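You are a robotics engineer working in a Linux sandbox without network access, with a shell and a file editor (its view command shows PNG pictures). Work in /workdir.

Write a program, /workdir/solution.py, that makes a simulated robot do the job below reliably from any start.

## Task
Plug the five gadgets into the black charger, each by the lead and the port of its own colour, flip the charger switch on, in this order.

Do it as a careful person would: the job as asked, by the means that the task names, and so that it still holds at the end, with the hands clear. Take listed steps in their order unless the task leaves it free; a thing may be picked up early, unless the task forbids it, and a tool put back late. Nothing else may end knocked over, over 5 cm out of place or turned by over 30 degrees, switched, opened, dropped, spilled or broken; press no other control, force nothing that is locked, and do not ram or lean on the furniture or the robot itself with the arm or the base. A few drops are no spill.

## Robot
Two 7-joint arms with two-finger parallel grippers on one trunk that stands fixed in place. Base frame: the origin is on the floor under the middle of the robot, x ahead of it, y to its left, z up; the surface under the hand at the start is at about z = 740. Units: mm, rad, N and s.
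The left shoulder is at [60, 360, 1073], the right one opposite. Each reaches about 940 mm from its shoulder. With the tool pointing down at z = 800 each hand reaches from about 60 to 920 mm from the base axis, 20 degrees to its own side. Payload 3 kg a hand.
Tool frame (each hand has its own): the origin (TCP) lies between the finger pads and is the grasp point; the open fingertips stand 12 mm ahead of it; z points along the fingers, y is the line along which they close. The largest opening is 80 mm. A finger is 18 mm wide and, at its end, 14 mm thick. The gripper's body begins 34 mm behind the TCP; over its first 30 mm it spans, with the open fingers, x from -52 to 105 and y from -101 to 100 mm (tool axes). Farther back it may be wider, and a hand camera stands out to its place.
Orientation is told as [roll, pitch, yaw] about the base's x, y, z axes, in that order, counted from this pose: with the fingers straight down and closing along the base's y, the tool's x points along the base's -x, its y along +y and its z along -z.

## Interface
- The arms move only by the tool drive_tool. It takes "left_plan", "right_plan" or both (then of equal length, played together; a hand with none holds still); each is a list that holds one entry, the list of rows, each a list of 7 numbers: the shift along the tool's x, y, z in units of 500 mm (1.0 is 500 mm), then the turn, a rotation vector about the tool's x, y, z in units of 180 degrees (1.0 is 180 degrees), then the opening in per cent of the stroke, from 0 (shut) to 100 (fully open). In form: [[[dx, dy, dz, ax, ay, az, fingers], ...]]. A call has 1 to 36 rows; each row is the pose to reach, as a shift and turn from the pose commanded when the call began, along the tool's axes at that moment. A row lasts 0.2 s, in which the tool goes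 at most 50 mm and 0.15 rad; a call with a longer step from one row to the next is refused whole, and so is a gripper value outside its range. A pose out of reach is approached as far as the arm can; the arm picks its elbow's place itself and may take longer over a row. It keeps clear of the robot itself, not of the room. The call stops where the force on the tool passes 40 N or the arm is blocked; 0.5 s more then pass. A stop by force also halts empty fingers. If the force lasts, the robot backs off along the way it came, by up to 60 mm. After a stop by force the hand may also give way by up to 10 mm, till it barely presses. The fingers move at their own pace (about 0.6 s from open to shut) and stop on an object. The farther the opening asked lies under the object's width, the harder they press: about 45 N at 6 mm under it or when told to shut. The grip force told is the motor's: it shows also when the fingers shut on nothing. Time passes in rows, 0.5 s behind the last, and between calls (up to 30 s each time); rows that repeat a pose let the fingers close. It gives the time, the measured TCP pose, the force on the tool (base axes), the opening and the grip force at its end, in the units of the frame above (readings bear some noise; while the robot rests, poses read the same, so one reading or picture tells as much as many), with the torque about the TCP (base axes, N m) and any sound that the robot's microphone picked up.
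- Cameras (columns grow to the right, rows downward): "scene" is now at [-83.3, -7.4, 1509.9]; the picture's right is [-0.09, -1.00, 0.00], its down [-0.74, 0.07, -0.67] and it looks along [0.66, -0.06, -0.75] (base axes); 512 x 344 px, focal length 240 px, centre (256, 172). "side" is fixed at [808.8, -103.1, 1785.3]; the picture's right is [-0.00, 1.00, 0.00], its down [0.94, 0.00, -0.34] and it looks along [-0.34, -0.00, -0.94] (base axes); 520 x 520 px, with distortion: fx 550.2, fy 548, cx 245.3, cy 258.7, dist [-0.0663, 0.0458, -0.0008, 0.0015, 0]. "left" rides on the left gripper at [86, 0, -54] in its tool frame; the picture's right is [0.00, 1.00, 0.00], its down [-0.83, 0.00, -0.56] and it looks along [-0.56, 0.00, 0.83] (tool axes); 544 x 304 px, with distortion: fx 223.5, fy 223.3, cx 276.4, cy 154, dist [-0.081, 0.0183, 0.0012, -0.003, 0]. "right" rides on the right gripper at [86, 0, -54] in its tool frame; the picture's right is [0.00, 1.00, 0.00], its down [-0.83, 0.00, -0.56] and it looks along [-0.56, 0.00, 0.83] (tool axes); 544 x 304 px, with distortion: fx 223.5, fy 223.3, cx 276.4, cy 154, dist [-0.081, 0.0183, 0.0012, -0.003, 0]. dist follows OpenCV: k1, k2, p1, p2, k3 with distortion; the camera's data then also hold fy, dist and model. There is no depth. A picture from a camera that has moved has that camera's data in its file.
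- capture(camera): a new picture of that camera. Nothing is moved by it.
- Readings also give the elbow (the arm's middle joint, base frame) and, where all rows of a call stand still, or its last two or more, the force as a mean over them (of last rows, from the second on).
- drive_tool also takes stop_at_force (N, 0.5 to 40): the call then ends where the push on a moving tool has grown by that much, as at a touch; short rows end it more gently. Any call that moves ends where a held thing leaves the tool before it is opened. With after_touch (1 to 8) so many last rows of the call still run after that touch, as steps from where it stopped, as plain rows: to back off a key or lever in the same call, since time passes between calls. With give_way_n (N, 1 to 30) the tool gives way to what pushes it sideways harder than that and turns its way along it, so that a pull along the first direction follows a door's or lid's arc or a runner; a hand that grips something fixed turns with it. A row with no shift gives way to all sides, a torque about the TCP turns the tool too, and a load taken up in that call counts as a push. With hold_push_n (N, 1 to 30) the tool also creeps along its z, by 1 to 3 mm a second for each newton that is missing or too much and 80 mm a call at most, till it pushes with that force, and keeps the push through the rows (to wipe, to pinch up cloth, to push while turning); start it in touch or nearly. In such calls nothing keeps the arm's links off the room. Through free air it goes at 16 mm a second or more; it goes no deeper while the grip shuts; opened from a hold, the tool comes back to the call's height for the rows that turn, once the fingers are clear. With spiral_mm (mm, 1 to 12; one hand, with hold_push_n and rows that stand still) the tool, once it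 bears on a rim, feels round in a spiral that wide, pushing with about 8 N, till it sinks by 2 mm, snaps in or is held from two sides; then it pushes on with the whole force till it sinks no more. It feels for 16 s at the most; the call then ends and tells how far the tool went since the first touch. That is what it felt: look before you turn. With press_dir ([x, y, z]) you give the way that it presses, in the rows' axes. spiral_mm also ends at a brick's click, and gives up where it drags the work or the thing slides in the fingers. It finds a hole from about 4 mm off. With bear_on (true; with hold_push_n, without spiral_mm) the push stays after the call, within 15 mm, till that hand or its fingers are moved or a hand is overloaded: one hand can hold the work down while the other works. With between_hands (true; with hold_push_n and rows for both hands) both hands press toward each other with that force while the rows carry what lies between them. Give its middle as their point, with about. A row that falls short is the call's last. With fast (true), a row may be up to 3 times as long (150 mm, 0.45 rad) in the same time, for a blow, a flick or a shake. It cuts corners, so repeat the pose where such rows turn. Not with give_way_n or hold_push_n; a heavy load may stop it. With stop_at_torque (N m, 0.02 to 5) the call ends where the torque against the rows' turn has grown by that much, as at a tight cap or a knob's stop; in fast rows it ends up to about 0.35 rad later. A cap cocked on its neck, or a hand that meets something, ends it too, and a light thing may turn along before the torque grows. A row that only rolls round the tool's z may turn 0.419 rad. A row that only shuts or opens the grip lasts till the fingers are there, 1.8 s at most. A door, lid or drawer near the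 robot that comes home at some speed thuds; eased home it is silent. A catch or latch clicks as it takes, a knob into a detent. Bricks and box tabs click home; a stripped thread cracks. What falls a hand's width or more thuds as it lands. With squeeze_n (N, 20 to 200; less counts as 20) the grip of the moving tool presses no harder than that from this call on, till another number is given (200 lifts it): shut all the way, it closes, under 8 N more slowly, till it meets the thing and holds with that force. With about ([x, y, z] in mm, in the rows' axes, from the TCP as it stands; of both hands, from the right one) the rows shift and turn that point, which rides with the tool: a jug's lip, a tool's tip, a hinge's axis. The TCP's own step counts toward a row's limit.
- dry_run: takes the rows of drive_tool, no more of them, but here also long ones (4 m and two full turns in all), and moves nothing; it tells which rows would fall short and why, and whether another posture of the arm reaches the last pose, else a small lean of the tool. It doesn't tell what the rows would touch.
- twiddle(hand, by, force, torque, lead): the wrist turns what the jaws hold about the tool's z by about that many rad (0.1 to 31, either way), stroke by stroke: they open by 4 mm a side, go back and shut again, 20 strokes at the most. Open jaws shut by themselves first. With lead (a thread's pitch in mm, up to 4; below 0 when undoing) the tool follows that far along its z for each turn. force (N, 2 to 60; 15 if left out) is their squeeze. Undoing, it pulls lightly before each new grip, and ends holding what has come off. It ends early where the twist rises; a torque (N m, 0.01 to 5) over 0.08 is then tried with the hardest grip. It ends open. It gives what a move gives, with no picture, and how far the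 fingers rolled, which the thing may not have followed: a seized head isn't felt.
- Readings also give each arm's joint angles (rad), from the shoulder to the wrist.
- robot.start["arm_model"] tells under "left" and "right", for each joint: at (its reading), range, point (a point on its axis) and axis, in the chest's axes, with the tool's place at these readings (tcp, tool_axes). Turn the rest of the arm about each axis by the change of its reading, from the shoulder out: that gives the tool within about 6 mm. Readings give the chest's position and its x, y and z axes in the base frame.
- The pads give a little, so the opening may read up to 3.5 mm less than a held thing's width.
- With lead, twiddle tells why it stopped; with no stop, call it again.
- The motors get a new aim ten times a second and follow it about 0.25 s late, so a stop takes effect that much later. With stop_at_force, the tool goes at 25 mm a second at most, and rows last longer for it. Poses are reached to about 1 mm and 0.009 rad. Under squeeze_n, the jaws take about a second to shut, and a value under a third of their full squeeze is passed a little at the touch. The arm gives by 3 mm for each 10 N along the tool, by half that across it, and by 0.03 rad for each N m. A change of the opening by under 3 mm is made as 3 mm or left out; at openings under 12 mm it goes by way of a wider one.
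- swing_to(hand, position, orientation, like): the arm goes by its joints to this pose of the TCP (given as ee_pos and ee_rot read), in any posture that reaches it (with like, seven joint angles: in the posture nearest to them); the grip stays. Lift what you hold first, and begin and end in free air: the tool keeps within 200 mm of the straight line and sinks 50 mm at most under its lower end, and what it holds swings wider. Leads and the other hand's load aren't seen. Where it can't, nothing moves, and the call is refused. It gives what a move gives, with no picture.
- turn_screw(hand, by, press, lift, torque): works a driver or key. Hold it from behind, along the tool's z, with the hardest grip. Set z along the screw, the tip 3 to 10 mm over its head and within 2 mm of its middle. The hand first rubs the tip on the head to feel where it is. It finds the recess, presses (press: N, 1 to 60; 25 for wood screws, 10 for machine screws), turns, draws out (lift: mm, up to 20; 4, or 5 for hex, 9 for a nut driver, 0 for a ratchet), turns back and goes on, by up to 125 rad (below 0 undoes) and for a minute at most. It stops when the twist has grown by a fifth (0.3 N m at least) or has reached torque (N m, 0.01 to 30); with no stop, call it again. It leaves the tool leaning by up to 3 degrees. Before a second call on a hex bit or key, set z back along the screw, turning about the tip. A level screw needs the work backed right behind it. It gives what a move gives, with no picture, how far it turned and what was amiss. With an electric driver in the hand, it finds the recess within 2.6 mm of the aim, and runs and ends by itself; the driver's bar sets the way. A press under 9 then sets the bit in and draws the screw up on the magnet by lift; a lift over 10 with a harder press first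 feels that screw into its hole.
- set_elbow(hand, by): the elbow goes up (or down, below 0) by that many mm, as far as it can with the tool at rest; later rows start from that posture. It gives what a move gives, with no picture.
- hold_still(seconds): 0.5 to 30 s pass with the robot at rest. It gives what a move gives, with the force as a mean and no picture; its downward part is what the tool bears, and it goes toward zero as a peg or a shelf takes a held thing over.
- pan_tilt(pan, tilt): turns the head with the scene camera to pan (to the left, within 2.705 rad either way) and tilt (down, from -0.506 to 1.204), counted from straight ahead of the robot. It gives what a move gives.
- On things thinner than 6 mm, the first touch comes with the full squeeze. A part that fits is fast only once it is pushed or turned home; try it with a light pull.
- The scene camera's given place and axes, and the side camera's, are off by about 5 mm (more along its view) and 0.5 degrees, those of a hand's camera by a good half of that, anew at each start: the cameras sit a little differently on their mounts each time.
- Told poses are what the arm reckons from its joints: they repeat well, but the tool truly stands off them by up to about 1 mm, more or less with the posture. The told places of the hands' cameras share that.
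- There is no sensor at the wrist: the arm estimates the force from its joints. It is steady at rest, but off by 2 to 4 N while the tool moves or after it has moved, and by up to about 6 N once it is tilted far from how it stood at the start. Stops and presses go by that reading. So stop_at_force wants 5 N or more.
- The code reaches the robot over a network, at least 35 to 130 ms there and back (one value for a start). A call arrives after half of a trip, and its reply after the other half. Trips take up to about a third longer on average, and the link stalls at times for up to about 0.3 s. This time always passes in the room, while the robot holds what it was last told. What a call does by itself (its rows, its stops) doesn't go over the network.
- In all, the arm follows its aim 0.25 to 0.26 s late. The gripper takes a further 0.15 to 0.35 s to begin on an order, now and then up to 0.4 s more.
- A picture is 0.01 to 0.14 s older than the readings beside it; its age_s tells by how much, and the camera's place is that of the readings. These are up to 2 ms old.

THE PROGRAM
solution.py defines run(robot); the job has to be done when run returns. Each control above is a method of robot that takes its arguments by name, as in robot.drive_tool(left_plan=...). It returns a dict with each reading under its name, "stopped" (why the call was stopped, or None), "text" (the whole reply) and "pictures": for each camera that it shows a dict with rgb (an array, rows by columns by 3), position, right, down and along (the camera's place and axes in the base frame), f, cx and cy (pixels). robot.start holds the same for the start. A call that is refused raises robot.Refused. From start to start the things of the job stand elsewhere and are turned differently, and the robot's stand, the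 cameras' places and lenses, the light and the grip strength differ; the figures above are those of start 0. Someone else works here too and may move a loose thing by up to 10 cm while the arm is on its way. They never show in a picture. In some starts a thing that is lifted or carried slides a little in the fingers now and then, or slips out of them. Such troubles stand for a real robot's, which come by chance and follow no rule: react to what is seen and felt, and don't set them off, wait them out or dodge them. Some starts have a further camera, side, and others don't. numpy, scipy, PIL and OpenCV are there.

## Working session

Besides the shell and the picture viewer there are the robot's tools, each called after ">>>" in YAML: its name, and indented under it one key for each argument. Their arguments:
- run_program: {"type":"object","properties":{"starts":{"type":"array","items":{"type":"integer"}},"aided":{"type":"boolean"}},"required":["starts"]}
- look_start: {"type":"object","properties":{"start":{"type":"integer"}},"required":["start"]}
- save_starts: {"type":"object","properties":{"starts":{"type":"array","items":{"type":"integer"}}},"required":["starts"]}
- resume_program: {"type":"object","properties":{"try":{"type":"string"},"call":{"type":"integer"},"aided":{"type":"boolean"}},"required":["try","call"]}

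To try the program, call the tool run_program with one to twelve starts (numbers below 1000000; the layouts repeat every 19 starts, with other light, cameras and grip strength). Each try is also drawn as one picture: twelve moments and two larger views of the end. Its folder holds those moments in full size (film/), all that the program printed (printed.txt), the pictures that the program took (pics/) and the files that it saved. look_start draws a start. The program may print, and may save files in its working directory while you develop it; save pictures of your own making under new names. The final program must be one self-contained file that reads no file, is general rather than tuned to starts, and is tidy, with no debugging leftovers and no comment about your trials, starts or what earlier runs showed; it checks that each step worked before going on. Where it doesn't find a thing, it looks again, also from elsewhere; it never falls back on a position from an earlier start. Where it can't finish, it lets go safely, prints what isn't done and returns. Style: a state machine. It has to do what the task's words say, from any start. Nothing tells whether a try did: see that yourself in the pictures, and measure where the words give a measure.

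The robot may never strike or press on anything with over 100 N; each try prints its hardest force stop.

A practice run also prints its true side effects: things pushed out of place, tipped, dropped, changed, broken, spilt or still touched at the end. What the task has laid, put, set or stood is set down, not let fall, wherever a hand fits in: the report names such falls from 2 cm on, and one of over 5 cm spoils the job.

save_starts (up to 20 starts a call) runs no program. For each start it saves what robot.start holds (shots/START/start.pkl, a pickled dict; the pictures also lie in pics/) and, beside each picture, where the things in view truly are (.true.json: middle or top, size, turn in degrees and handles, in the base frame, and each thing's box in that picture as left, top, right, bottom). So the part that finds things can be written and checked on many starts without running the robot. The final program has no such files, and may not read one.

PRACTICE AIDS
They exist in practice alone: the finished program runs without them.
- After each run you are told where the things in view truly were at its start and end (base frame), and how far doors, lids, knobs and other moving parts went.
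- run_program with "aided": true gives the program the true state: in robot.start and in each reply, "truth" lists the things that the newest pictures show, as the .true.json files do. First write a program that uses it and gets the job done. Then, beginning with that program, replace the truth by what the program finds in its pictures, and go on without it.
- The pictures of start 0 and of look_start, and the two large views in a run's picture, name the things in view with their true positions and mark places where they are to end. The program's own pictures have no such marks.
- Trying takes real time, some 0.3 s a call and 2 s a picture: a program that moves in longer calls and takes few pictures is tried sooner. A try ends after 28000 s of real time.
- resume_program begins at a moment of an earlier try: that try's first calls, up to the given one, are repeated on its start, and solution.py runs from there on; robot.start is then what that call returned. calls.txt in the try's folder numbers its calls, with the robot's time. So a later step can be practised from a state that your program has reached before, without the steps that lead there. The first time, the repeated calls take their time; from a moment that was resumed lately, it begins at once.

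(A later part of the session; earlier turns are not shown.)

```bash
cd /workdir; cat src/f_arm.py src/g_room.py
```

```text
# --------------------------------------------------------------------------- arms

FINGERS_DOWN = np.diag([-1.0, 1.0, -1.0])
SHOULDER, UPPER_ARM, FOREARM, REACH = np.array([60.0, 360.0, 1073.0]), 326.6, 392.8, 716.0
PLAIN_POSTURE = [0.0, 0.3, 0.0, 1.8, 0.0, 1.1, 0.0]


@dataclass(frozen=True)
class Pose:
    """A place of the tool. Its camera is behind it, seen along the yaw; with a lean, the
    fingers point forward as well as down, and with a roll to the left."""
    x: float
    y: float
    z: float
    yaw: float = 0.0
    lean: float = 0.0
    roll: float = 0.0

    @classmethod
    def at(cls, point, yaw=0.0, lean=0.0, roll=0.0):
        return cls(*map(float, point), float(yaw), float(lean), float(roll))

    @cached_property
    def position(self):
        return np.array([self.x, self.y, self.z])

    @cached_property
    def rotation(self):
        return Rotation.from_euler("ZYX", [self.yaw, -self.lean, self.roll],
                                   degrees=True).as_matrix() @ FINGERS_DOWN

    def moved(self, shift):
        return Pose.at(self.position + shift, self.yaw, self.lean, self.roll)

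    def at_least(self, height):
        return replace(self, z=max(self.z, height))


def between(poses, step, turn):
    """Poses along a path, at most a step and a turn apart, without the first."""
    path = []
    for start, end in zip(poses, poses[1:]):
        first, change = np.array(astuple(start)), np.subtract(astuple(end), astuple(start))
        count = int(np.ceil(max(np.linalg.norm(change[:3]) / step,
                                np.abs(change[3:]).sum() / turn, 1e-6)))
        path += [Pose(*(first + change * (k + 1) / count)) for k in range(count)]
    return path


@lru_cache
def hand_points(opening):
    """The hand's surface in the tool frame: first the fingers, then all the rest."""
    fingers = np.vstack([np.vstack([corners, (corners[:8] + corners[8:]) / 2])
                         for corners in finger_solids(opening)])
    camera = [(x, y, z) for y in (-14, 0, 14) for x, z in (
        (96, -47), (77, -60), (108, -66), (89, -79), (86, -53), (102, -56), (70, -71), (70, -85),
        (55, -77), (55, -91), (40, -83), (40, -97))]
    return fingers, np.vstack([surface((-21, 21, -101, 101, -100, -34)), camera,
                               surface((-31, 31, -96, 96, -165, -100), 16),
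                               surface((-52, -30, -18, 18, -81, -45))])


class Arm:
    """One arm, moved to poses in the base frame. What is heard meanwhile is counted in sounds."""

    def __init__(self, robot, hand, sounds):
        self.robot, self.hand = robot, hand
        self.side = 1 if hand == "left" else -1
        self.shoulder = SHOULDER * [1, self.side, 1]
        self.reading, self.sounds = robot.start, sounds
        self.aim = Pose(0, 0, 0)
        self.aim = self.measured
        self.opening = self.width
        self.camera = Camera(robot.start["pictures"][hand], self.aim)

    def note(self, reading):
        self.reading = reading
        self.sounds.update((reading.get("heard") or "").replace(",", " ").split())

    def read(self, name):
        return np.array(self.reading[f"{self.hand}_{name}"], float)

    @property
    def measured(self):
        roll, pitch, yaw = np.degrees(self.read("ee_rot"))
        return Pose.at(self.read("ee_pos"), self.aim.yaw + wrap(yaw - self.aim.yaw), -pitch, roll)

    @property
    def width(self):
        return float(self.read("grip_width"))

    @property
    def force(self):
        return self.read("contact_force")

    def twist(self, pose):
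        """The wrist's turn from the middle of its range."""
        return wrap(pose.yaw + 45 * self.side)

    def wound(self, pose):
        """The pose with its yaw counted within the wrist's range."""
        return replace(pose, yaw=self.twist(pose) - 45 * self.side)

    def wrist(self, pose):
        axis = pose.rotation[:, 2]
        flange = pose.position - 207 * axis
        inward = self.shoulder - flange
        inward -= axis * (inward @ axis)
        return flange + 88 * inward / np.linalg.norm(inward)

    def stretch(self, pose):
        return np.linalg.norm(self.wrist(pose) - self.shoulder) / REACH

    def strain(self, pose):
        """How near a pose is to the end of the arm's or the wrist's range; over 1 is beyond."""
        return max(self.stretch(pose), abs(self.twist(pose)) / 144)

    def bend(self, pose):
        """How far the tool is bent in from the line of the forearm, with the elbow up."""
        line = self.wrist(pose) - self.shoulder
        length = np.linalg.norm(line)
        cosine = (length ** 2 + FOREARM ** 2 - UPPER_ARM ** 2) / (2 * length * FOREARM)
        return np.degrees(np.arccos(line @ pose.rotation[:, 2] / length) - np.arccos(min(cosine, 1)))

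    @property
    def elbow_aside(self):
        """How far the elbow is from the upright plane through the shoulder and the wrist."""
        normal = np.cross(UP, self.wrist(self.aim) - self.shoulder)
        return abs((self.read("elbow") - self.shoulder) @ normal) / np.linalg.norm(normal)

    def raise_elbow(self, by):
        self.note(self.robot.set_elbow(hand=self.hand, by=by))

    @property
    def contortion(self):
        """The largest turn of the joints that roll the arm about its length, in rad."""
        return np.abs(self.read("joint angles")[[0, 2, 4]]).max()

    def swing_to(self, pose):
        """Go to a pose by the joints, ending in the plain posture."""
        self.note(self.robot.swing_to(
            hand=self.hand, position=pose.position.tolist(), like=PLAIN_POSTURE,
            orientation=np.radians([pose.roll, -pose.lean, pose.yaw]).tolist()))
        self.aim = pose
        self.reckon()

    def balls(self, pose, opening, fingers=True):
        """Centres and radii of balls that outline the hand, the wrist and the forearm."""
        tips, rest = hand_points(round(opening))
        points = (np.vstack([tips, rest]) if fingers else rest) @ pose.rotation.T + pose.position
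        wrist = self.wrist(pose)
        forearm = self.shoulder + 250 * UP - wrist
        thick = ([pose.position - back * pose.rotation[:, 2] for back in (140, 175, 210)]
                 + [wrist + length * forearm / np.linalg.norm(forearm) for length in (0, 60, 130)])
        return np.vstack([points, thick]), np.r_[np.zeros(len(points)), 50, 55, 55, 70, 70, 70]

    def plan(self, path):
        """The rows for a path. Past half a turn, they go on turning the same way."""
        axes, turn, rows = self.aim.rotation, np.zeros(3), []
        for pose in path:
            short = Rotation.from_matrix(axes.T @ pose.rotation).as_rotvec() / np.pi
            long = short * (1 - 2 / max(np.linalg.norm(short), 1e-6))
            turn = short if np.linalg.norm(short - turn) <= np.linalg.norm(long - turn) else long
            rows.append(np.r_[(pose.position - self.aim.position) @ axes / 500, turn,
                              np.clip(self.opening / 0.8, 0, 100)].tolist())
        return {f"{self.hand}_plan": [rows]}

    def reaches(self, *poses):
        """Whether the arm could follow a path from where it is."""
        path = between((self.aim,) + poses, 250, 40)
        try:
            return "fall short" not in self.robot.dry_run(**self.plan(path))["text"]
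        except self.robot.Refused:
            return False

    def move(self, *poses, opening=None, step=45.0, rest=0, **options):
        """Follow a path and rest for some rows. False if the arm is stopped or falls short."""
        if opening is not None:
            self.opening = opening
        path = between((self.aim,) + poses, step, min(8.0, step / 3))
        path += [poses[-1] if poses else self.aim] * rest
        for first in range(0, len(path), 22):
            part = path[first:first + 22]
            self.note(self.robot.drive_tool(**self.plan(part), **options))
            self.aim = part[-1]
            if self.reading["stopped"] or "out of reach" in self.reading["text"] or self.lag > 14:
                self.aim = self.measured
                return False
        return True

    @property
    def lag(self):
        return float(np.linalg.norm(self.aim.position - self.measured.position))

    def reckon(self):
        """At rest in free air, correct the aim on record by the measured pose."""
        share = 1.0 if self.lag > 1.5 else 0.4
        self.aim = Pose(*np.average([astuple(self.aim), astuple(self.measured)], axis=0,
                                    weights=[1 - share, share]))

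    def press(self, start, direction, lead, limit):
        """Push along the line from a pose, never aiming more than a lead ahead of the tool, till
        it gets no farther or passes a limit. Returns how far along the line it is."""
        before, depth = -np.inf, (self.measured.position - start.position) @ direction
        while before + 0.3 < depth < limit:
            self.move(start.moved((depth + lead) * direction), step=2, rest=1)
            before, depth = depth, (self.measured.position - start.position) @ direction
        return float(depth)

    def grip(self, opening, **options):
        """Open or shut the fingers and wait for them."""
        self.move(opening=opening, rest=6, **options)

    def look(self):
        picture = self.robot.capture(camera=self.hand)["pictures"][self.hand]
        return View(self.camera, picture, self.width)


# --------------------------------------------------------------------------- the room

@dataclass(frozen=True)
class Port:
    colour: str
    on_charger: bool

    def __str__(self):
        return f"the {self.colour} " + ("port of the charger" if self.on_charger else "gadget")


PORTS = [Port(colour, on_charger) for colour, lead in LEADS.items()
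         for on_charger in (lead.charger_first, not lead.charger_first)]


def seat_in(frame):
    """The frame of a plug that is home in the port with this frame."""
    return Frame.at(frame.to_base([-PLUG_HALF, 0, PORT_HEIGHT - PLUG_AXIS]), frame.yaw)


class Chart:
    """A map of the leads on the table, as they were last seen from above."""
    CELL = 1.5

    def __init__(self, charger):
        self.frame = charger
        self.local = grid(np.arange(TABLE_FRONT + 9, 0, self.CELL),
                          np.arange(8 - TABLE_HALF, TABLE_HALF - 8, self.CELL), [3])[:, :, 0]
        self.points = charger.to_base(self.local)
        self.leads = {colour: np.zeros(self.points.shape[:2], np.float32) for colour in COLOURS}
        self.update([], [])

    def update(self, views, screens):
        """Take each place from the view that shows it most steeply."""
        least = np.full(self.points.shape[:2], 1.4)
        for view, screen in zip(views, screens):
            sight = view.origin - self.points
            slant = np.linalg.norm(sight[..., :2], axis=2) / sight[..., 2]
            shown = view.sample(~screen, self.points) > 0.9
            best = shown & (slant < least)
            least[best] = slant[best]
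            for colour, layer in view.cords(self.points, shown).items():
                self.leads[colour][best] = layer[best]
        self.cords = np.max(list(self.leads.values()), axis=0)
        self.bulk = self.thick(self.cords)

    @staticmethod
    def thick(layer):
        """What is left of a layer without its single cords."""
        return cv2.morphologyEx(layer, cv2.MORPH_OPEN,
                                cv2.getStructuringElement(cv2.MORPH_ELLIPSE, (7, 7)))

    def sample(self, layer, points):
        cells = ((self.frame.to_local(points) - self.local[0, 0])[..., :2] / self.CELL).round()
        cells = cells.astype(int)
        return layer[tuple(np.moveaxis(cells.clip(0, np.subtract(layer.shape, 1)), -1, 0))]

    def trace(self, colour):
        """The points of a lead, without stray patches of its colour."""
        shown = cv2.blur(self.leads[colour], (2, 2)) > 0.45
        _, parts = cv2.connectedComponents(cv2.dilate(shown.astype(np.uint8), np.ones((17, 17))))
        sizes = np.bincount(parts[shown], minlength=parts.max() + 1)
        return self.points[shown & (sizes[parts] > max(40, 0.2 * sizes.max()))]

    def buried(self, colour):
        """How much of the other leads lies in gaps of a lead, and so on top of it."""
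        own = self.leads[colour]
        gaps = np.max([np.minimum(np.roll(own, (i, j), (0, 1)), np.roll(own, (-i, -j), (0, 1)))
                       for i in range(8) for j in range(-7, 8)], axis=0)
        return float(np.sum((gaps > 0.5) & (self.cords - own > 0.5)))

    def distance_to_others(self, colour, points):
        others = cv2.blur(self.cords - self.leads[colour], (3, 3)) > 0.5
        distances = cv2.distanceTransform((~others).astype(np.uint8), cv2.DIST_L2, 3)
        return self.sample(distances, points) * self.CELL

    def clutter(self, colour, points):
        """How much of the leads lies around points; the given colour counts less."""
        layer = cv2.GaussianBlur(self.cords - 0.75 * self.leads[colour], (0, 0), 21 / self.CELL)
        return self.sample(layer, points)


class Room:
    """What is known of the things on the table, and the space that they take."""

    def __init__(self):
        self.table = 740.0
        self.charger = None
        self.gadgets = {}
        self.backed = {}
        self.sockets = {}
        self.plugged = set()
        self.chart = None

    def things(self):
        """For each thing its frame and its boxes, the plugs in it included."""
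        things = {colour: (frame, GADGETS[colour].boxes) for colour, frame in self.gadgets.items()}
        if self.charger:
            things.update(charger=(self.charger, CHARGER), batten=(self.charger, (BATTEN,)))
        for port in self.plugged:
            name, v = ("charger", self.sockets[port.colour]) if port.on_charger else (port.colour, 0)
            frame, boxes = things[name]
            things[name] = frame, boxes + (tuple(np.add(SEATED_PLUG, (0, 0, v, v, 0, 0))),)
        return things

    def frame(self, port):
        if port.on_charger:
            return self.charger.shifted(dv=self.sockets[port.colour])
        return self.gadgets[port.colour]

    def seat(self, port):
        return seat_in(self.frame(port))

    def slot(self, colour, v, gap=0.0):
        """The frame of a gadget that stands with its back to the batten."""
        return self.charger.shifted(BATTEN[0] - GADGETS[colour].depth - gap, v)

    def stance(self, colour):
        """A gadget's gap to the batten, the v of its back, and its turn."""
        frame = self.gadgets[colour]
        u, v, _ = self.charger.to_local(frame.to_base([GADGETS[colour].depth, 0, 0]))
        return BATTEN[0] - u, v, wrap(frame.yaw - self.charger.yaw)

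    def is_backed(self, colour):
        """Whether a gadget still stands where it was felt to meet the batten."""
        frame, felt = self.gadgets[colour], self.backed.get(colour)
        return felt is not None and frame.distance(felt) < 7 and abs(wrap(frame.yaw - felt.yaw)) < 6

    def clearance(self, points, radii=0.0, without=()):
        """How far balls stay from the nearest thing; below zero if they are in it."""
        radii = np.broadcast_to(radii, len(points))
        low = points[:, 2] - radii < self.table + 250
        points, radii, least = points[low], radii[low], 30.0
        for name, (frame, boxes) in self.things().items():
            if name in without:
                continue
            local, limits = frame.to_local(points), np.reshape(boxes, (-1, 3, 2))
            near = (np.maximum(limits[..., 0].min(axis=0) - local, local - limits[..., 1].max(axis=0))
                    .max(axis=1) - radii < least)
            if near.any():
                out = np.maximum(limits[:, None, :, 0] - local[near],
                                 local[near] - limits[:, None, :, 1])
                distance = np.linalg.norm(out.clip(0), axis=2) + out.max(axis=2).clip(None, 0)
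                least = min(least, float((distance - radii[near]).min()))
        return least

    def hand_clearance(self, arm, poses, opening, without=(), fingers=True):
        path = poses[:1] + between(poses, 20, 10)
        points, radii = map(np.concatenate, zip(*[arm.balls(pose, opening, fingers)
                                                  for pose in path]))
        lowest = min(np.min(hand_points(0)[1] @ pose.rotation[2]) + pose.z for pose in path)
        return min(self.clearance(points, radii, without), lowest - self.table - 8)

    def gadget_clearance(self, colour, frames, without=()):
        points = np.vstack([frame.to_base(GADGETS[colour].points) for frame in frames])
        return self.clearance(points, without=(colour, *without))

    def screen(self, view, point=None, without=()):
        """Mask of what the fingers and the things cover; with a point, only of those things
        that may stand in front of it."""
        solids = []
        for name, (frame, boxes) in self.things().items():
            for limits in boxes[name in without:]:
                if point is not None and name not in without:
                    ends = frame.to_local([view.origin, point])[:, :2]
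                    if ((ends < limits[0:4:2]).all(axis=0) | (ends > limits[1:4:2]).all(axis=0)).any():
                        continue
                if limits[1] > 0 or point is None:
                    solids.append(frame.to_base(box(*limits)))
        return view.cover(solids, grow=1) | ~view.clear

    def fit_gadget(self, views, colour, frame, reaches=(10, 5, 2, 1)):
        """Fit a gadget from a guess. Keeps the fit, and returns the share that is confirmed."""
        self.gadgets[colour] = frame
        middle = frame.to_base([GADGETS[colour].depth / 2, 0, 0])
        screens = [self.screen(view, middle, (colour,)) for view in views]
        self.gadgets[colour], confirmed = fit_outline(views, frame, [GADGETS[colour].base], colour,
                                                      screens, reaches)
        return confirmed

    def in_sight(self, views, colour):
        """Whether any of the views has a good part of a gadget's place in sight."""
        frame = self.gadgets[colour]
        face = frame.to_base(grid([0], np.linspace(-30, 30, 7), np.linspace(5, 40, 5))[0])
        return any(view.sample(~self.screen(view, frame.origin, (colour,)), face).mean() > 0.8
                   for view in views)

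    def still_there(self, views, colour):
        """Whether a gadget stands where it was. If it has only shifted, its frame follows."""
        known = self.gadgets[colour]
        confirmed = self.fit_gadget(views, colour, known, (8, 4, 2))
        fit = self.gadgets[colour]
        if confirmed < 0.5 or (fit.distance(known) < 6 and abs(wrap(fit.yaw - known.yaw)) < 5):
            self.gadgets[colour] = known
        return confirmed >= 0.5

    def find_gadgets(self, views):
        """Find the gadgets that aren't where they were. Returns those that aren't found."""
        lost = [colour for colour in COLOURS
                if not (colour in self.gadgets and self.still_there(views, colour))]
        places = grid(np.arange(350, 1080, 6), np.arange(-700, 700, 6), [self.table])[:, :, 0]
        peaks = {}
        for colour in lost:
            votes, looks = 0, 1
            for view, height in itertools.product(views, (12, 40)):
                paint = cv2.morphologyEx(view.paint[colour], cv2.MORPH_OPEN, np.ones((4, 4)))
                votes = votes + view.sample(paint * view.clear, places + height * UP)
                looks = looks + view.sample(view.clear, places + height * UP)
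            votes, peaks[colour] = cv2.blur(votes / looks, (9, 9)), []
            for _ in range(3):
                middle = places.reshape(-1, 3)[np.argmax(votes)]
                votes[np.linalg.norm(places - middle, axis=2) < 100] = 0
                peaks[colour].append(Frame.at(middle, 0).shifted(-GADGETS[colour].depth / 2))
            self.gadgets[colour] = peaks[colour][0]
        return [colour for colour in lost if self.search_gadget(views, colour, peaks[colour]) < 0.35]

    def search_gadget(self, views, colour, places):
        """Fit a gadget from guesses around its likely places, and keep the best."""
        half, fits = GADGETS[colour].depth / 2, []
        for rough, (du, dv) in itertools.product(places, ((0, 0), (18, 0), (-18, 0), (0, 18), (0, -18))):
            for turn in (-28, 0, 28):
                self.fit_gadget(views, colour, rough.shifted(half + du, dv, turn).shifted(-half),
                                (14, 8, 4))
                fits.append((self.fit_gadget(views, colour, self.gadgets[colour], (3, 1.5)),
                             self.gadgets[colour]))
            confirmed, self.gadgets[colour] = max(fits, key=lambda fit: fit[0])
            if confirmed > 0.55:
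                break
        return confirmed

    def read_rings(self, view):
        """Learn the v of the charger's port of each colour. True if all the rings show clearly."""
        angles = np.linspace(0, 2 * np.pi, 12, endpoint=False)
        ring = np.column_stack([0 * angles, 9 * np.cos(angles), 9 * np.sin(angles) + PORT_HEIGHT])
        points = self.charger.to_base(ring + np.outer(SOCKETS, [0, 1, 0])[:, None])
        shares = np.array([view.sample(view.paint[colour], points).mean(axis=1) for colour in COLOURS])
        colours, order = linear_sum_assignment(shares, maximize=True)
        if np.sum(shares[colours, order] > 0.3) >= 4:
            self.sockets = dict(zip(COLOURS, SOCKETS[order]))
        return bool(self.sockets)

    def plugs_in(self, view, colour, centre, radius):
        """The plugs that lie on the table near a point, as (score, frame)."""
        return [(score, frame) for score, frame
                in find_plugs(view, colour, self.screen(view), centre, radius) if score > 0.55]

    def chart_leads(self, views, afresh=False):
        if afresh:
            self.chart = Chart(self.charger)
        self.chart.update(views, [self.screen(view) for view in views])

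    def loose_plugs(self, views, colour):
        """The frames of as many plugs on the table as are still to go in, if they show."""
        middle = np.array([550, 0, self.table])
        plugs = distinct([plug for view in views for plug in self.plugs_in(view, colour, middle, 650)])
        return [frame for _, frame in plugs[:2 - len(self.anchors(colour))]]

    def lane(self, colour):
        """The frame of the bend of a lead that lies in its lane."""
        return self.charger.shifted(*LEADS[colour].lane)

    def in_lane(self, colour):
        u, v, _ = self.lane(colour).to_local(self.chart.trace(colour)).T
        return len(u) > 0 and np.mean((np.abs(v) < 65) & (u < LEADS[colour].half + 110)) > 0.85

    def lane_clutter(self, colour):
        """How much of the other leads lies in a lead's lane."""
        points = self.lane(colour).to_base(grid(np.arange(-20, LEADS[colour].half + 40, 2),
                                                np.arange(-40, 41, 2), [0]))
        return self.chart.sample(self.chart.cords - self.chart.leads[colour], points).mean()

    def anchors(self, colour):
        """The frames of the ports in which a lead is plugged."""
        return [self.frame(port) for port in self.plugged if port.colour == colour]

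    def plug_share(self, view, port):
        """How much of the place of a port's plug has its colour, or None if the place is hidden."""
        points = self.seat(port).to_base(grid(np.arange(-20, -1, 2), (-2.5, 0, 2.5), [PLUG_AXIS]))
        shown = view.sample(view.clear & ~view.foreign(port.colour), points) > 0.9
        return view.sample(view.paint[port.colour], points)[shown].mean() if shown.mean() > 0.4 else None

    def lamp_lit(self, view):
        """Whether the charger's lamp stands out from the black around it."""
        steps = np.arange(-9, 9.1, 0.5)
        light = view.sample(view.rgb[..., 1] * view.clear,
                            self.charger.to_base(LAMP + grid(steps, steps, [0])[:, :, 0]))
        return np.percentile(light, 98) > 1.6 * np.median(light) + 30
```

```bash
cd /workdir; cat src/h_plan.py
```

```text
# --------------------------------------------------------------------------- planning

PLUG_OPENING, PUSH_OPENING = 24.0, 36.0
PUSH_LEAN, PUSH_HEIGHT = 40.0, 38.0
PUSH_TIP = 12 * np.sin(np.radians(PUSH_LEAN)) + 9 * np.cos(np.radians(PUSH_LEAN))
LAYING_RUN, CORD = 80.0, 4.0
PORT_SIGHTS = ((-70, 0, 130), (-50, 0, 66), (-60, 22, 95), (-60, -22, 95), (-95, 0, 80))


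@dataclass(frozen=True)
class Grasp:
    """How the hand stands to a plug: its angles, and how far along the plug and above the
    table the fingertips are."""
    lean: float
    roll: float = 0.0
    turn: float = 0.0
    along: float = -5.0
    lift: float = 1.0

    @cached_property
    def tips(self):
        half = PLUG_OPENING / 2 + 14
        return box(-9, 9, -half, half, 12, 12) @ Pose(0, 0, 0, self.turn, self.lean,
                                                      self.roll).rotation.T

    def ground(self, near):
        """Points beside the plug, from this far off its middle out to the fingers' backs."""
        across = np.arange(near, PLUG_OPENING / 2 + 15, 1.5)
        return grid(self.along + np.arange(-10, 11, 2), np.r_[-across, across], [3]).reshape(-1, 3)

    def pose(self, plug):
        u, v, _ = self.tips.mean(axis=0)
        return Pose.at(plug.to_base([self.along - u, -v, self.lift - self.tips[:, 2].min()]),
                       plug.yaw + self.turn, self.lean, self.roll)


FIRM_GRASPS = [Grasp(24), Grasp(28, along=-8), Grasp(17)]
ANY_GRASPS = [Grasp(lean, roll, turn, along) for roll in (0, 10, -10, 20, -20)
              for turn in (0, 180) for lean in (15, 0) for along in (-3, 4, -10)]
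CORD_GRASPS = [Grasp(lean, 0, turn, 0, 0.3) for lean in (0, 15, 28) for turn in (0, 180)]


class Planner:
    """Finds moves that the arms can make without touching what they shouldn't."""

    def __init__(self, room, arms):
        self.room, self.arms = room, arms

    def nearer_first(self, point):
        return sorted(self.arms, key=lambda arm: -arm.side * point[1])

    def fits(self, arm, poses, opening, margin, **options):
        return (max(map(arm.strain, poses)) < 0.994
                and self.room.hand_clearance(arm, poses, opening, **options) >= margin)

    def fitting(self, arm, poses, opening, margin=12):
        return [pose for pose in poses if self.fits(arm, [pose], opening, margin)]

    def routes(self, arm, goal, opening):
        """Free paths to a pose, the shortest first."""
        room, ends = self.room, [arm.aim, arm.wound(goal)]
        margin = min([11] + [room.hand_clearance(arm, [pose], opening) for pose in ends]) - 1
        front = room.charger.x if room.charger else np.inf
        paths = {}
        for height, back in itertools.product((0, 130, 200, 290), (-np.inf, 110, 170)):
            limit = front - back if back > 0 else np.inf
            paths[tuple(replace(pose.at_least(room.table + height), x=min(pose.x, limit))
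                        for pose in ends)] = None
        for path in sorted(([ends[0], *middle, ends[1]] for middle in paths),
                           key=lambda path: len(between(path, 10, 90))):
            if (max(map(arm.stretch, path[1:])) < max(0.994, arm.stretch(arm.aim) + 0.001)
                    and room.hand_clearance(arm, path, opening) >= margin):
                yield path[1:]

    def drift(self, colour):
        """The v at which a push brings a gadget to the batten, and how far it can be steered."""
        gap, v, turn = self.room.stance(colour)
        return v + max(gap, 0) * np.tan(np.radians(turn / 2)), 0.15 * gap + 4 if gap > -8 else -1

    def slots(self):
        """For each gadget the v at which it is to be backed: all in a row beside the charger, as
        near as can be to where a push brings them, with more room for those that are carried."""
        room, slots = self.room, {}
        for side in (1, -1):
            row = sorted((colour for colour in COLOURS if side * GADGETS[colour].side > 0),
                         key=lambda colour: LEADS[colour].half)
            natural, play = np.transpose([self.drift(colour) for colour in row])
            halves = np.array([GADGETS[colour].width / 2 + 2 for colour in row])
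            packed = CHARGER[2][3] + 2 * np.cumsum(halves) - halves
            spare = BATTEN[3] - 28 - packed[-1]
            weights = np.array([5.0 if room.is_backed(colour) else 1.0 for colour in row])
            weights[(play < 0) | (side * natural < packed - play)] = 0.05
            gaps, _ = nnls(np.tri(len(row)) * weights[:, None],
                           np.clip(side * natural - packed, 0, spare) * weights)
            gaps = np.append(gaps, spare - gaps.sum())
            for k, colour in enumerate(row):
                if abs(packed[k] + gaps[:k + 1].sum() - side * natural[k]) > max(play[k], 0):
                    margin = min(28, (gaps[k] + gaps[k + 1]) / 2)
                    gaps[k:k + 2] += np.clip(0, margin - gaps[k], gaps[k + 1] - margin) * np.array([1, -1])
                slots[colour] = side * (packed[k] + gaps[:k + 1].sum())
        return slots

    def gadget_sights(self, arm, colour):
        frame = self.room.gadgets[colour]
        return self.fitting(arm, [
            Pose.at(Frame.at(frame.origin, yaw).to_base(point), yaw, lean)
            for yaw in (frame.yaw, 0) for point, lean in (
                ((-85, 0, 150), 0), ((-70, 0, 200), -5), ((-60, 0, 260), -15), ((-150, 0, 260), 0))], 80)

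    def stages(self, colour, v):
        """Where a gadget may be set down: before its slot or, on the way, behind the batten."""
        room = self.room
        gaps = [8, 20] + [BATTEN[0] - BATTEN[1] - GADGETS[colour].depth - 5] * int(
            room.stance(colour)[0] < -8)
        frames = [room.slot(colour, v, gap) for gap in gaps]
        if abs(room.stance(colour)[1] - v) < 4 and abs(room.stance(colour)[2]) < 4:
            return frames[:1] if frames[0].distance(room.gadgets[colour]) > 8 else []
        return frames

    def push(self, arm, colour, v):
        """Poses in which the fingertips push a gadget's face toward its slot, as far as its
        neighbours leave room for the hand, and about how far it then still has to go."""
        room, depth = self.room, GADGETS[colour].depth
        natural, play = self.drift(colour)
        if abs(v - natural) > play:
            return None
        backs = [frame.shifted(depth) for frame in (room.gadgets[colour], room.slot(colour, v))]
        backs = [Pose.at(back.origin, back.yaw) for back in backs]
        frames = [Frame.at(back.position, back.yaw).shifted(-depth)
                  for back in backs[:1] + between(backs, 4, 2)]
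        if room.gadget_clearance(colour, frames, without=("batten",)) < -2:
            return None
        poses = [Pose.at(frame.to_base([-PUSH_TIP, 0, PUSH_HEIGHT]), frame.yaw, PUSH_LEAN)
                 for frame in [frames[0].shifted(-12)] + frames]
        poses.insert(0, poses[0].moved(40 * UP - 20 * heading(poses[0].yaw)))
        clear = list(itertools.takewhile(
            lambda pose: self.fits(arm, [pose], PUSH_OPENING, 2, without=(colour,)), poses))
        return (clear, 4 * (len(poses) - len(clear))) if len(clear) >= min(len(poses), 6) else None

    def carry(self, arm, colour, goal):
        """Poses in which a gadget is approached from above, gripped, carried and set down."""
        gadget, start = GADGETS[colour], self.room.gadgets[colour]
        for hold_yaw, lean, flip in itertools.product(
                gadget.hold_yaws, (0, 12, -12, 24, -24, 28, 34, 40), (0, 180)):
            grip = arm.wound(Pose.at(start.to_base(gadget.hold), start.yaw + hold_yaw + flip, lean))
            turn = goal.yaw - start.yaw + gadget.hold_yaws[0] - hold_yaw
            end = Pose.at(goal.to_base(gadget.hold), grip.yaw + turn, lean)
            if all(self.fits(arm, [pose.moved(45 * UP), pose], 80, 2, without=without)
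                   for pose, without in ((grip, ()), (end, (colour,)))):
                if path := self.carrying_path(arm, colour, grip, end, goal):
                    return [grip.moved(45 * UP), grip] + path
        return None

    def carrying_path(self, arm, colour, grip, end, goal):
        """A path with one corner on which the hand and the gadget in it stay clear: the lowest
        with ample room, or else with the most."""
        def clearance(*poses):
            return self.room.gadget_clearance(colour, [
                self.held(colour, pose, goal.yaw - end.yaw) for pose in between(poses, 8, 5)])

        corners = [end] + [
            replace(grip, x=grip.x + ahead * (end.x - grip.x), y=y + wide,
                    yaw=grip.yaw + turned * (end.yaw - grip.yaw))
            for wide in (0, -20, 20) for ahead, y in ((0, end.y), (1, grip.y), (0.35, end.y))
            for turned in (1, 0.5, 0)]
        options = []
        for lift, corner in itertools.product((16, 56, 70), corners):
            path = [pose.moved(lift * UP) for pose in (grip, corner, end)]
            at_ends = min(clearance(path[0], path[0]), clearance(path[2], path[2]))
            if at_ends > -2 and clearance(path[2], end) > 0:
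                room = clearance(*path)
                if room > min(4, at_ends) - 1 and self.fits(arm, path, 80, 3, without=(colour,)):
                    options.append((room, path + [end]))
                    if room > min(14, at_ends) - 1:
                        break
        return max(options, key=lambda option: option[0])[1] if options else None

    @staticmethod
    def held(colour, pose, turn):
        """The frame of a gadget in the hand, which it is turned from by this much."""
        yaw = pose.yaw + turn
        return Frame.at(pose.position - Frame(0, 0, 0, yaw).to_base(GADGETS[colour].hold), yaw)

    def can_take(self, arm, grasp, plug):
        pose = grasp.pose(plug)
        return arm.stretch(pose) > 0.33 and self.fits(arm, [pose.moved(50 * UP), pose], PLUG_OPENING, 3)

    def can_insert(self, arm, grasp, port):
        seat = self.room.seat(port)
        home = grasp.pose(seat)
        return self.fits(arm, [grasp.pose(seat.shifted(-25)), home,
                               home.moved(-45 * home.rotation[:, 2])], PLUG_OPENING, 1.5)

    def firm_grasp(self, arm, plug, port):
        """A grasp in which an arm can take a plug and put it in a port, or None."""
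        seat = self.room.seat(port)
        for grasp in FIRM_GRASPS:
            turn = arm.wound(grasp.pose(plug)).yaw - arm.wound(grasp.pose(seat)).yaw
            if (abs(turn) < 150 and self.can_insert(arm, grasp, port)
                    and self.can_take(arm, grasp, plug)):
                return grasp
        return None

    def loose_grasps(self, arm, plug):
        """Grasps in which an arm can move a plug, with no other plug under its fingers; those
        with the least cord there first. The fingers shut above any cord."""
        chart, options = self.room.chart, []
        for grasp in ANY_GRASPS:
            if chart.sample(chart.bulk, plug.to_base(grasp.ground(13))).mean() < 0.03:
                cords = chart.sample(chart.cords, plug.to_base(grasp.ground(10))).mean()
                turn = arm.twist(grasp.pose(plug)) - arm.twist(Pose(0, 0, 0, grasp.turn))
                options.append((200 * cords + abs(grasp.roll) + 0.2 * grasp.turn
                                + 0.5 * max(abs(turn) - 180, 0),
                                replace(grasp, lift=CORD + 0.3) if cords > 0.02 else grasp))
        return (grasp for _, grasp in sorted(options, key=lambda option: option[0])
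                if self.can_take(arm, grasp, plug))

    def lies_free(self, plug):
        """Whether no lead lies across a plug or where the fingers have to go."""
        chart = self.room.chart

        def covered(points):
            return np.sum(chart.sample(chart.cords, plug.to_base(points)) > 0.5) > 2

        return not (covered(FIRM_GRASPS[0].ground(10.5)) or all(
            covered(grid(np.arange(-20, 27, 1.5), (10.5 * side, 12 * side), [3])) for side in (-1, 1)))

    def plug_sights(self, arm, plug):
        yaws = sorted((plug.yaw, plug.yaw + 180, 0), key=lambda yaw: abs(
            arm.twist(Pose(0, 0, 0, yaw))) > 135)
        return self.fitting(arm, [
            Pose.at(plug.origin + ahead * heading(yaw) + height * UP, yaw, lean)
            for ahead, height, lean in ((45, 80, -5), (45, 130, -10), (10, 110, 10), (70, 250, -25))
            for yaw in yaws], PLUG_OPENING, 8)

    def within_lead(self, colour, frame):
        return all(frame.distance(anchor) < LEADS[colour].reach for anchor in self.room.anchors(colour))

    def resting_places(self, port, point, run):
        """Clear places for a plug with a run of its cord behind it, the best first. A hand can put
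        the plug in its port from there even if its lead turns it somewhat."""
        room, options = self.room, []
        places = room.charger.to_base(
            grid(np.arange(-290, -79, 15), np.arange(-360, 331, 15), [0]).reshape(-1, 3))
        costs = (4000 * room.chart.clutter(port.colour, places)
                 + 0.25 * np.linalg.norm(places - room.frame(port).origin, axis=1))
        for yaw in (-55, -30, 0, 30, 55):
            ways = places - run * heading(yaw) - point
            bends = np.abs(wrap(np.degrees(np.arctan2(ways[:, 1], ways[:, 0])) - yaw))
            options += [(cost, Frame.at(place, yaw)) for cost, place in zip(
                costs + 0.15 * np.linalg.norm(ways, axis=1) + 0.2 * bends, places)]
        takers = [taker for taker in self.arms
                  if any(self.can_insert(taker, firm, port) for firm in FIRM_GRASPS)]
        for _, place in sorted(options, key=lambda option: option[0]):
            behind, turned = place.shifted(-run), [place.shifted(turn=turn) for turn in (-25, 25)]
            if (room.charger.to_local(behind.origin)[0] > TABLE_FRONT + 20
                    and self.within_lead(port.colour, place) and self.within_lead(port.colour, behind)
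                    and any(all(taker.strain(FIRM_GRASPS[1].pose(frame)) < 0.97 for frame in turned)
                            and self.firm_grasp(taker, place, port) for taker in takers)):
                yield place

    def resting_place(self, arm, grasp, plug, port):
        """Where the hand can lay a plug that it holds, or None."""
        return next((place for place in self.resting_places(port, plug.origin, LAYING_RUN)
                     if self.can_take(arm, grasp, place)
                     and self.can_take(arm, grasp, place.shifted(-LAYING_RUN))), None)

    def loose_points(self, colour):
        """The points of a lead, except where it hangs from a port."""
        points = self.room.chart.trace(colour)
        for anchor in self.room.anchors(colour):
            u, v, _ = anchor.to_local(points).T
            points = points[(u < -110) | (np.abs(v) > 35)]
        return points

    def hiding_place(self, colour, turn):
        """Where a plug that doesn't show may be: by turns where its lead is thickest, and where
        it is nearest to the gadgets or the table's edge."""
        chart, points = self.room.chart, self.loose_points(colour)
        if turn % 2:
            score = np.abs(chart.frame.to_local(points)[:, 0] - TABLE_FRONT / 2)
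        else:
            score = chart.sample(cv2.blur(chart.leads[colour], (11, 11)), points)
        return points[np.argmax(score)] if len(points) else None

    def runs(self, colour, ends):
        """Points of a lead, and how far along it each is from the nearest of some ends."""
        points = self.loose_points(colour)[::2]
        if not len(points):
            return points, np.zeros(0)
        hops = np.linalg.norm(points[:, None] - points, axis=2)
        starts = [np.argmin(np.linalg.norm(points - end, axis=1)) for end in ends]
        return points, dijkstra(hops + 2 * (hops - 12).clip(0), indices=starts, min_only=True)

    def cord_spots(self, colour, points, runs, best, play):
        """Where a cord can be pinched alone, within some play of the best run from its end: the
        frames along the cord with their runs, the best first."""
        chart, options = self.room.chart, []
        room = chart.distance_to_others(colour, points)
        usable = ((np.abs(runs - best) < play) & (room > 12)
                  & (chart.frame.to_local(points)[:, 0] > TABLE_FRONT + 18))
        points, runs, room = points[usable], runs[usable], room[usable]
        for yaw in range(-90, 90, 15):
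            on, beside = (points[:, None] + Frame(0, 0, 0, yaw).to_base(offsets) * [1, 1, 0]
                          for offsets in (grid(np.arange(-9, 10, 3), [0], [0]).reshape(-1, 3),
                                          CORD_GRASPS[0].ground(8)))
            costs = (np.abs(runs - best) + 4 * (30 - room).clip(0)
                     - 100 * chart.sample(chart.leads[colour], on).mean(axis=1)
                     + 900 * chart.sample(chart.cords + 2 * chart.bulk, beside).mean(axis=1))
            options += [(cost, Frame(*point[:2], self.room.table, yaw), run)
                        for cost, point, run in zip(costs, points, runs)]
        return [option[1:] for option in sorted(options, key=lambda option: option[0])[:240:2]]

    def hoists(self, arm, spot, end, length, goal, way):
        """Grasps and paths by which a cord, pinched at a spot, is peeled off the table till a
        length of it hangs free, and is laid out again, pointing a way, with the pinch at a goal."""
        def arc(pose, foot):
            return [Pose.at(pose.position + (1 - np.cos(angle)) * (foot - pose.position) * [1, 1, 0]
                            + np.sin(angle) * (length + spare) * UP, pose.yaw, pose.lean)
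                    for angle, spare in zip(np.radians([25, 55, 90]), (-30, -15, 35))]

        for run, grasp in itertools.product((length, 0.8 * length), CORD_GRASPS):
            first, last = (arm.wound(grasp.pose(frame)) for frame in (spot, goal))
            down = arc(last, goal.origin + run * heading(way))[::-1] + [last.moved(15 * UP)]
            if (abs(first.yaw - last.yaw) < 170 and self.can_take(arm, grasp, spot)
                    and self.fits(arm, down, PLUG_OPENING, 3)):
                for share in (0.9, 0.5, 0.1):
                    path = arc(first, spot.origin + share * (end - spot.origin)) + down
                    if self.fits(arm, [first] + path, 0, 3):
                        yield grasp, spot, path
                        break

    def lane_hoists(self, arm, colour, plugs):
        """Ways to lift a whole lead by its bend and lay it in its lane. There are none if the bend
        stands on edge, for it would then hook round a finger."""
        half, lane = LEADS[colour].half + 13, self.room.lane(colour)
        points, runs = self.runs(colour, plugs)
        bend = points[np.abs(runs - min(runs.max(initial=0), half)) < 50]
        if len(bend) < 10 or np.linalg.eigvalsh(np.cov(bend[:, :2].T))[0] < 6.5 ** 2:
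            return
        for spot, run in self.cord_spots(colour, points, runs, half, 130):
            across = lane.shifted(turn=-90 * np.sign(spot.to_local(bend.mean(axis=0))[1]))
            yield from self.hoists(arm, spot, np.mean(plugs, axis=0), half + abs(half - run) + 15,
                                   across, lane.yaw)

    def end_hoists(self, arm, port, end):
        """Ways to lift a plug by its cord and lay it in the open."""
        places = list(itertools.islice(self.resting_places(port, end, 100), 0, 40, 8))
        spots = self.cord_spots(port.colour, *self.runs(port.colour, [end]), 70, 200)
        for (spot, run), place in itertools.product(spots[::4], places):
            along = place.shifted(PLUG_HALF - run - 30, turn=180 * (spot.to_local(end)[0] < 0))
            if self.room.charger.to_local(along.origin)[0] > TABLE_FRONT + 15:
                yield from self.hoists(arm, spot, end, run + 30, along, place.yaw)

    def switch_presses(self):
        """Arms and poses in which the shut fingers touch only the switch's far end, the best first."""
        point, options = self.room.charger.to_base(SWITCH + [10, 0, 2]), []
        for arm, yaw, lean in itertools.product(self.arms, (0, -15, -30, -45, -60, -75, -90, 90),
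                                                (-24, -12, 12, 18, 24, 32, 40)):
            pose = Pose(0, 0, 0, yaw, lean)
            tips = box(-9, 9, -14, 14, 12, 12) @ pose.rotation.T
            tips = tips[tips[:, 2] < tips[:, 2].min() + 1]
            pose = pose.moved(point - tips[tips[:, 0] < tips[:, 0].min() + 1].mean(axis=0))
            path = [pose.moved(30 * UP), pose.moved(-5 * UP)]
            room = self.room.hand_clearance(arm, path, 0, fingers=False)
            if arm.strain(pose) < 0.98 and room > 0:
                options.append((0.1 * abs(lean) + 20 * arm.strain(pose) - min(room, 15), arm, pose))
        return [option[1:] for option in sorted(options, key=lambda option: option[0])]
```

```bash
cd /workdir; sed -n 1,300p src/i_job.py
```

```text
# --------------------------------------------------------------------------- the job

class Trouble(Exception):
    """A step didn't work; the hand lets go and the room is looked at anew."""


class Job:
    """The state machine. Each state does its step, checks it, and returns the next state."""
    MAX_STEPS, MAX_SETBACKS = 400, 30

    def __init__(self, robot):
        self.robot, self.room, self.sounds = robot, Room(), Counter()
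        self.arms = [Arm(robot, hand, self.sounds) for hand in HANDS]
        self.plan = Planner(self.room, self.arms)
        self.setbacks, self.times_laid = Counter(), Counter()
        self.waiting, self.homes = set(), {}
        self.subject = None
        self.resting_height = None
        self.switched_on = False

    def run(self):
        state = self.survey
        for _ in range(self.MAX_STEPS):
            try:
                state = state()
            except (Trouble, self.robot.Refused) as trouble:
                state = self.setback(self.subject, trouble, self.recover)
            if state is None or sum(self.setbacks.values()) > self.MAX_SETBACKS:
                break
        self.finish()

    def setback(self, subject, what, state):
        print(what)
        self.setbacks[subject] += 1
        return state

    # ---- moving about

    def move(self, *poses, **options):
        """Follow a path; gently if what the hand holds could catch on a lead that is plugged in."""
        if self.resting_height is not None and self.room.plugged:
            options.setdefault("stop_at_force", 20)
        if not self.arm.move(*poses, **options):
            raise Trouble(f"The {self.arm.hand} hand was stopped on its way.")

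    def go(self, *goals, opening=None, step=45.0):
        """Take the working arm on a free path to the first of the poses that it can reach. The
        tool only leans out beyond the line of the forearm with the elbow aside, for then the
        wrist can turn over."""
        arm = self.arm
        if not goals:
            raise Trouble("There is no room for the hand.")
        if arm.bend(goals[0]) < 6 and arm.elbow_aside < 130:
            arm.raise_elbow(-60)
        for halfway, by in ((False, 0), (False, -80), (False, 300), (True, 300), (False, -80)):
            if halfway:
                yaw = (arm.aim.yaw + arm.wound(goals[0]).yaw) / 2
                self.travel([Pose.at(arm.aim.position + [ahead, 0, 60], yaw) for ahead in (0, 70, -70)],
                            opening, step)
            if by:
                arm.raise_elbow(by)
            if self.travel(goals, opening, step):
                return
        raise Trouble(f"The {arm.hand} hand has no free path.")

    def travel(self, goals, opening, step):
        arm = self.arm
        for goal in goals:
            for path in self.plan.routes(arm, goal, arm.opening if opening is None else opening):
                if arm.reaches(*path):
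                    self.move(*path, opening=opening, step=step, rest=1)
                    arm.reckon()
                    return True
        return False

    def look_from(self, *poses, **options):
        self.go(*poses, **options)
        return self.arm.look()

    def park(self):
        """Take the working arm up and out to its side, in the plain posture. Close to the trunk it
        may only get free by a swing."""
        arm = self.arm
        pose = Pose(590, arm.side * 500, 1080)
        if np.linalg.norm(arm.aim.position - pose.position) > 10:
            high = [replace(arm.aim, x=arm.aim.x - back).at_least(1070) for back in (0, 70, 140)]
            try:
                self.go(pose, *high, opening=80)
            except Trouble:
                if arm.aim.x > 430:
                    raise
                arm.swing_to(Pose(430, arm.side * 300, 1080))
        if np.linalg.norm(arm.aim.position - pose.position) > 10 or arm.contortion > 0.6:
            arm.swing_to(pose)

    def work_with(self, arm):
        if arm is not self.arm or arm.contortion > 1.15:
            self.park()
            self.arm = arm

    def let_go(self):
        """Set down whatever the hand holds, open it and draw it back."""
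        arm = self.arm
        if self.resting_height is not None and arm.width > 0.5:
            arm.move(replace(arm.aim, z=self.resting_height), step=4, stop_at_force=10)
        self.resting_height = None
        if arm.opening == 0:
            arm.grip(PLUG_OPENING if arm.width < 20 else 80)
        arm.move(arm.aim.moved(-45 * arm.aim.rotation[:, 2]), step=15)

    # ---- states: finding things

    def survey(self):
        """Find the charger and the gadgets, each time from somewhat different places."""
        room, views, self.subject = self.room, [], "survey"
        shift = min(self.setbacks["survey"], 1) * 50 * heading(137 * self.setbacks["survey"])
        for arm in (self.arm, *self.arms):
            self.arm = arm
            self.park()
        for arm in self.arms:
            self.work_with(arm)
            poses = (Pose(560, arm.side * 380, 1010), Pose(700, arm.side * 260, 1030, 0, -15),
                     Pose(560, arm.side * 250, 1030, 0, -35), Pose(580, arm.side * 30, 1010))
            own = [self.look_from(pose.moved(shift * [0.4, 1, 0]), pose, opening=80) for pose in poses]
            if not (arm.camera.mount.any() or calibrate(own)):
                return self.setback("survey", "The fingers don't show clearly.", self.survey)
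            views += own[1:]
        room.charger = room.charger or find_charger(views, room.table)
        if room.charger is None:
            return self.setback("survey", "The charger isn't found.", self.survey)
        if missing := room.find_gadgets(views):
            return self.setback("survey", f"Gadgets not found: {', '.join(missing)}.", self.survey)
        return self.arrange

    def recover(self):
        self.let_go()
        return self.survey

    def sight_gadget(self, colour):
        """Look at a gadget from close by."""
        view = self.look_from(*self.plan.gadget_sights(self.arm, colour), opening=80)
        if self.room.fit_gadget([view], colour, self.room.gadgets[colour]) < 0.4:
            raise Trouble(f"The {colour} gadget isn't where it was.")

    # ---- states: backing the gadgets

    def unbacked(self):
        """The gadgets that don't stand in their slots. One with its plug in only has to keep out
        of the way."""
        room, slots = self.room, self.plan.slots()

        def in_place(colour):
            gap, v, turn = room.stance(colour)
            if Port(colour, False) in room.plugged:
                return gap < 15 and abs(turn) < 10 or self.setbacks[colour, "arrange"]
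            return room.is_backed(colour) and abs(v - slots[colour]) < 8

        return [colour for colour in COLOURS if not in_place(colour)]

    def arrange(self):
        """Choose the next gadget to back against the batten, and the way to do it."""
        room, plan, slots = self.room, self.plan, self.plan.slots()
        todo = [(colour, arm) for colour in self.unbacked()
                for arm in plan.nearer_first(room.gadgets[colour].origin)]
        if not todo:
            return self.choose if room.sockets else self.identify
        pushes = [(self.setbacks[colour, "push"], push[1] > 0,
                   arm is not plan.nearer_first(room.gadgets[colour].origin)[0],
                   arm is not self.arm, push[1] - room.stance(colour)[0], colour, arm)
                  for colour, arm in todo if self.setbacks[colour, "push"] % 3 < 2
                  and (push := plan.push(arm, colour, slots[colour]))]
        if pushes:
            return partial(self.push, *min(pushes, key=lambda push: push[:5])[5:])
        for colour, arm in sorted(todo, key=lambda job: (room.stance(job[0])[0] < -8,
                                                         -abs(plan.drift(job[0])[0] - slots[job[0]]))):
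            if any(plan.carry(arm, colour, goal) for goal in plan.stages(colour, slots[colour])):
                return partial(self.carry, colour, arm)
        colour = todo[0][0]
        return self.setback((colour, "arrange"), f"The {colour} gadget can't be brought to the batten.",
                            self.survey)

    def push(self, colour, arm):
        """Push a gadget back with the fingertips, which also turns it square."""
        room, self.subject = self.room, (colour, "push")
        self.work_with(arm)
        self.sight_gadget(colour)
        push = self.plan.push(arm, colour, self.plan.slots()[colour])
        if push is None or colour not in self.unbacked():
            return self.arrange
        (above, start, *path), left = push
        forward, gap = heading(path[-1].yaw), room.stance(colour)[0]
        self.go(above, opening=PUSH_OPENING)
        self.move(start, step=15)
        arm.move(*path, step=4, stop_at_force=12)
        felt = (not left and (arm.measured.position - path[-1].position) @ forward > -9
                and arm.press(path[-1], forward, lead=3.5, limit=10) < 10)
        here = arm.measured
        room.gadgets[colour] = Frame(here.x, here.y, room.table, here.yaw).shifted(PUSH_TIP)
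        self.move(arm.aim.moved(-15 * forward), arm.aim.moved(40 * UP - 35 * forward), step=15)
        self.sight_gadget(colour)
        if felt and room.stance(colour)[0] < 9 and abs(room.stance(colour)[2]) < 5:
            room.backed[colour] = room.gadgets[colour]
        elif room.stance(colour)[0] > gap - 6:
            return self.setback(self.subject, f"The {colour} gadget didn't slide.", self.arrange)
        return self.arrange

    def carry(self, colour, arm):
        """Lift a gadget a little and set it down in or nearer to its slot. If it meets anything,
        put it back."""
        plan, self.subject = self.plan, (colour, "carry")
        self.work_with(arm)
        self.sight_gadget(colour)
        goal, poses = next(((goal, poses) for goal in plan.stages(colour, plan.slots()[colour])
                            if (poses := plan.carry(arm, colour, goal))), (None, None))
        if poses is None:
            return self.arrange
        above, grip, *path, end = poses
        self.go(above, opening=80)
        self.move(grip, step=5, stop_at_force=10)
        arm.grip(0)
        if abs(arm.width - GADGETS[colour].hold_width) > 8:
            raise Trouble(f"The fingers didn't get the {colour} gadget.")
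        self.resting_height = grip.z
        self.move(path[0], step=8)
        if not (arm.move(*path[1:], step=8, stop_at_force=12) and self.set_down(end)):
            if arm.width < 2:
                raise Trouble(f"The {colour} gadget slipped from the fingers.")
            way = path[:1] + between(path, 8, 3)
            done = np.argmin([np.linalg.norm(pose.position - arm.aim.position) for pose in way])
            self.move(*way[done::-1], step=8)
            self.set_down(grip)
            self.setback(self.subject, f"The {colour} gadget met something on its way.", None)
        self.room.gadgets[colour] = replace(plan.held(colour, arm.aim, goal.yaw - end.yaw),
                                            z=self.room.table)
        self.resting_height = None
        arm.grip(80)
        self.move(arm.aim.moved(45 * UP), step=15)
        self.setbacks[colour, "push"] += -self.setbacks[colour, "push"] % 3
        self.sight_gadget(colour)
        return self.arrange

    def set_down(self, pose):
        """Lower what the hand holds till it touches. False if that is well above the table."""
        self.arm.move(pose.moved(-2 * UP), step=3, stop_at_force=9)
        return self.arm.measured.z < pose.z + 18

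    def identify(self):
        """Look at the charger from the front to learn the colour of each port."""
        charger, self.subject = self.room.charger, "rings"
        point = [-70, 0, 130] + min(self.setbacks["rings"], 1) * 25 * heading(137 * self.setbacks["rings"])
        poses = [Pose.at(charger.to_base(point + [u, 0, 0]), charger.yaw, 15) for u in (0, -30)]
        if not self.room.read_rings(self.look_from(*poses, opening=80)):
            return self.setback("rings", "The colours of the charger's ports don't show.", self.identify)
        return self.choose

    # ---- states: sorting the leads

    def overview(self):
        """Chart the leads on the working hand's side, after a setback from other places, and see
        that the gadgets there haven't moved."""
        room, side, setbacks = self.room, self.arm.side, sum(self.setbacks.values())
        poses = [Pose.at(room.charger.to_base([-105, side * v, 290])
                         + min(setbacks, 1) * 25 * heading(137 * setbacks), 0, -27) for v in (340, 30)]
        poses.sort(key=lambda pose: abs(pose.y - self.arm.aim.y))
        views = [self.look_from(*[pose.moved([-k, k * side, 0]) for k in (0, 25, 50, 80)], opening=80)
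                 for pose in poses]
        if not all(room.still_there(views, colour) for colour in COLOURS
                   if room.in_sight(views, colour)):
            raise Trouble("A gadget isn't where it was.")
        room.chart_leads(views, afresh=True)
        return views

    def unsorted(self):
        return [colour for colour in reversed(LEADS) if colour not in self.waiting]

    def sort(self):
        """Choose the next lead to lay in its lane, the uppermost first. Waiting there, it is clear
        of the others and won't come under a lead that is plugged in before it."""
        room, side, self.subject = self.room, GADGETS[self.unsorted()[0]].side, "leads"
        self.work_with(self.arms[side > 0])
        views = self.overview()
        if self.unbacked():
            return self.arrange
        self.waiting |= {colour for colour in self.unsorted()
                         if room.in_lane(colour) or self.times_laid[colour] > 3}
        todo = [colour for colour in self.unsorted() if GADGETS[colour].side == side]
        if not todo:
            return self.choose
        colour = min(todo, key=lambda colour: room.chart.buried(colour) + 100 * room.lane_clutter(colour)
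                     + 10 * self.times_laid[colour])
        return partial(self.shelve, colour, room.loose_plugs(views, colour))

    def shelve(self, colour, plugs):
        """Lift a lead by its bend and lay it in its lane. Where the bend can't be taken, first
        draw one end aside."""
        plan, port, self.subject = self.plan, self.next_port(colour), (colour, "lane")
        self.times_laid[colour] += 1
```

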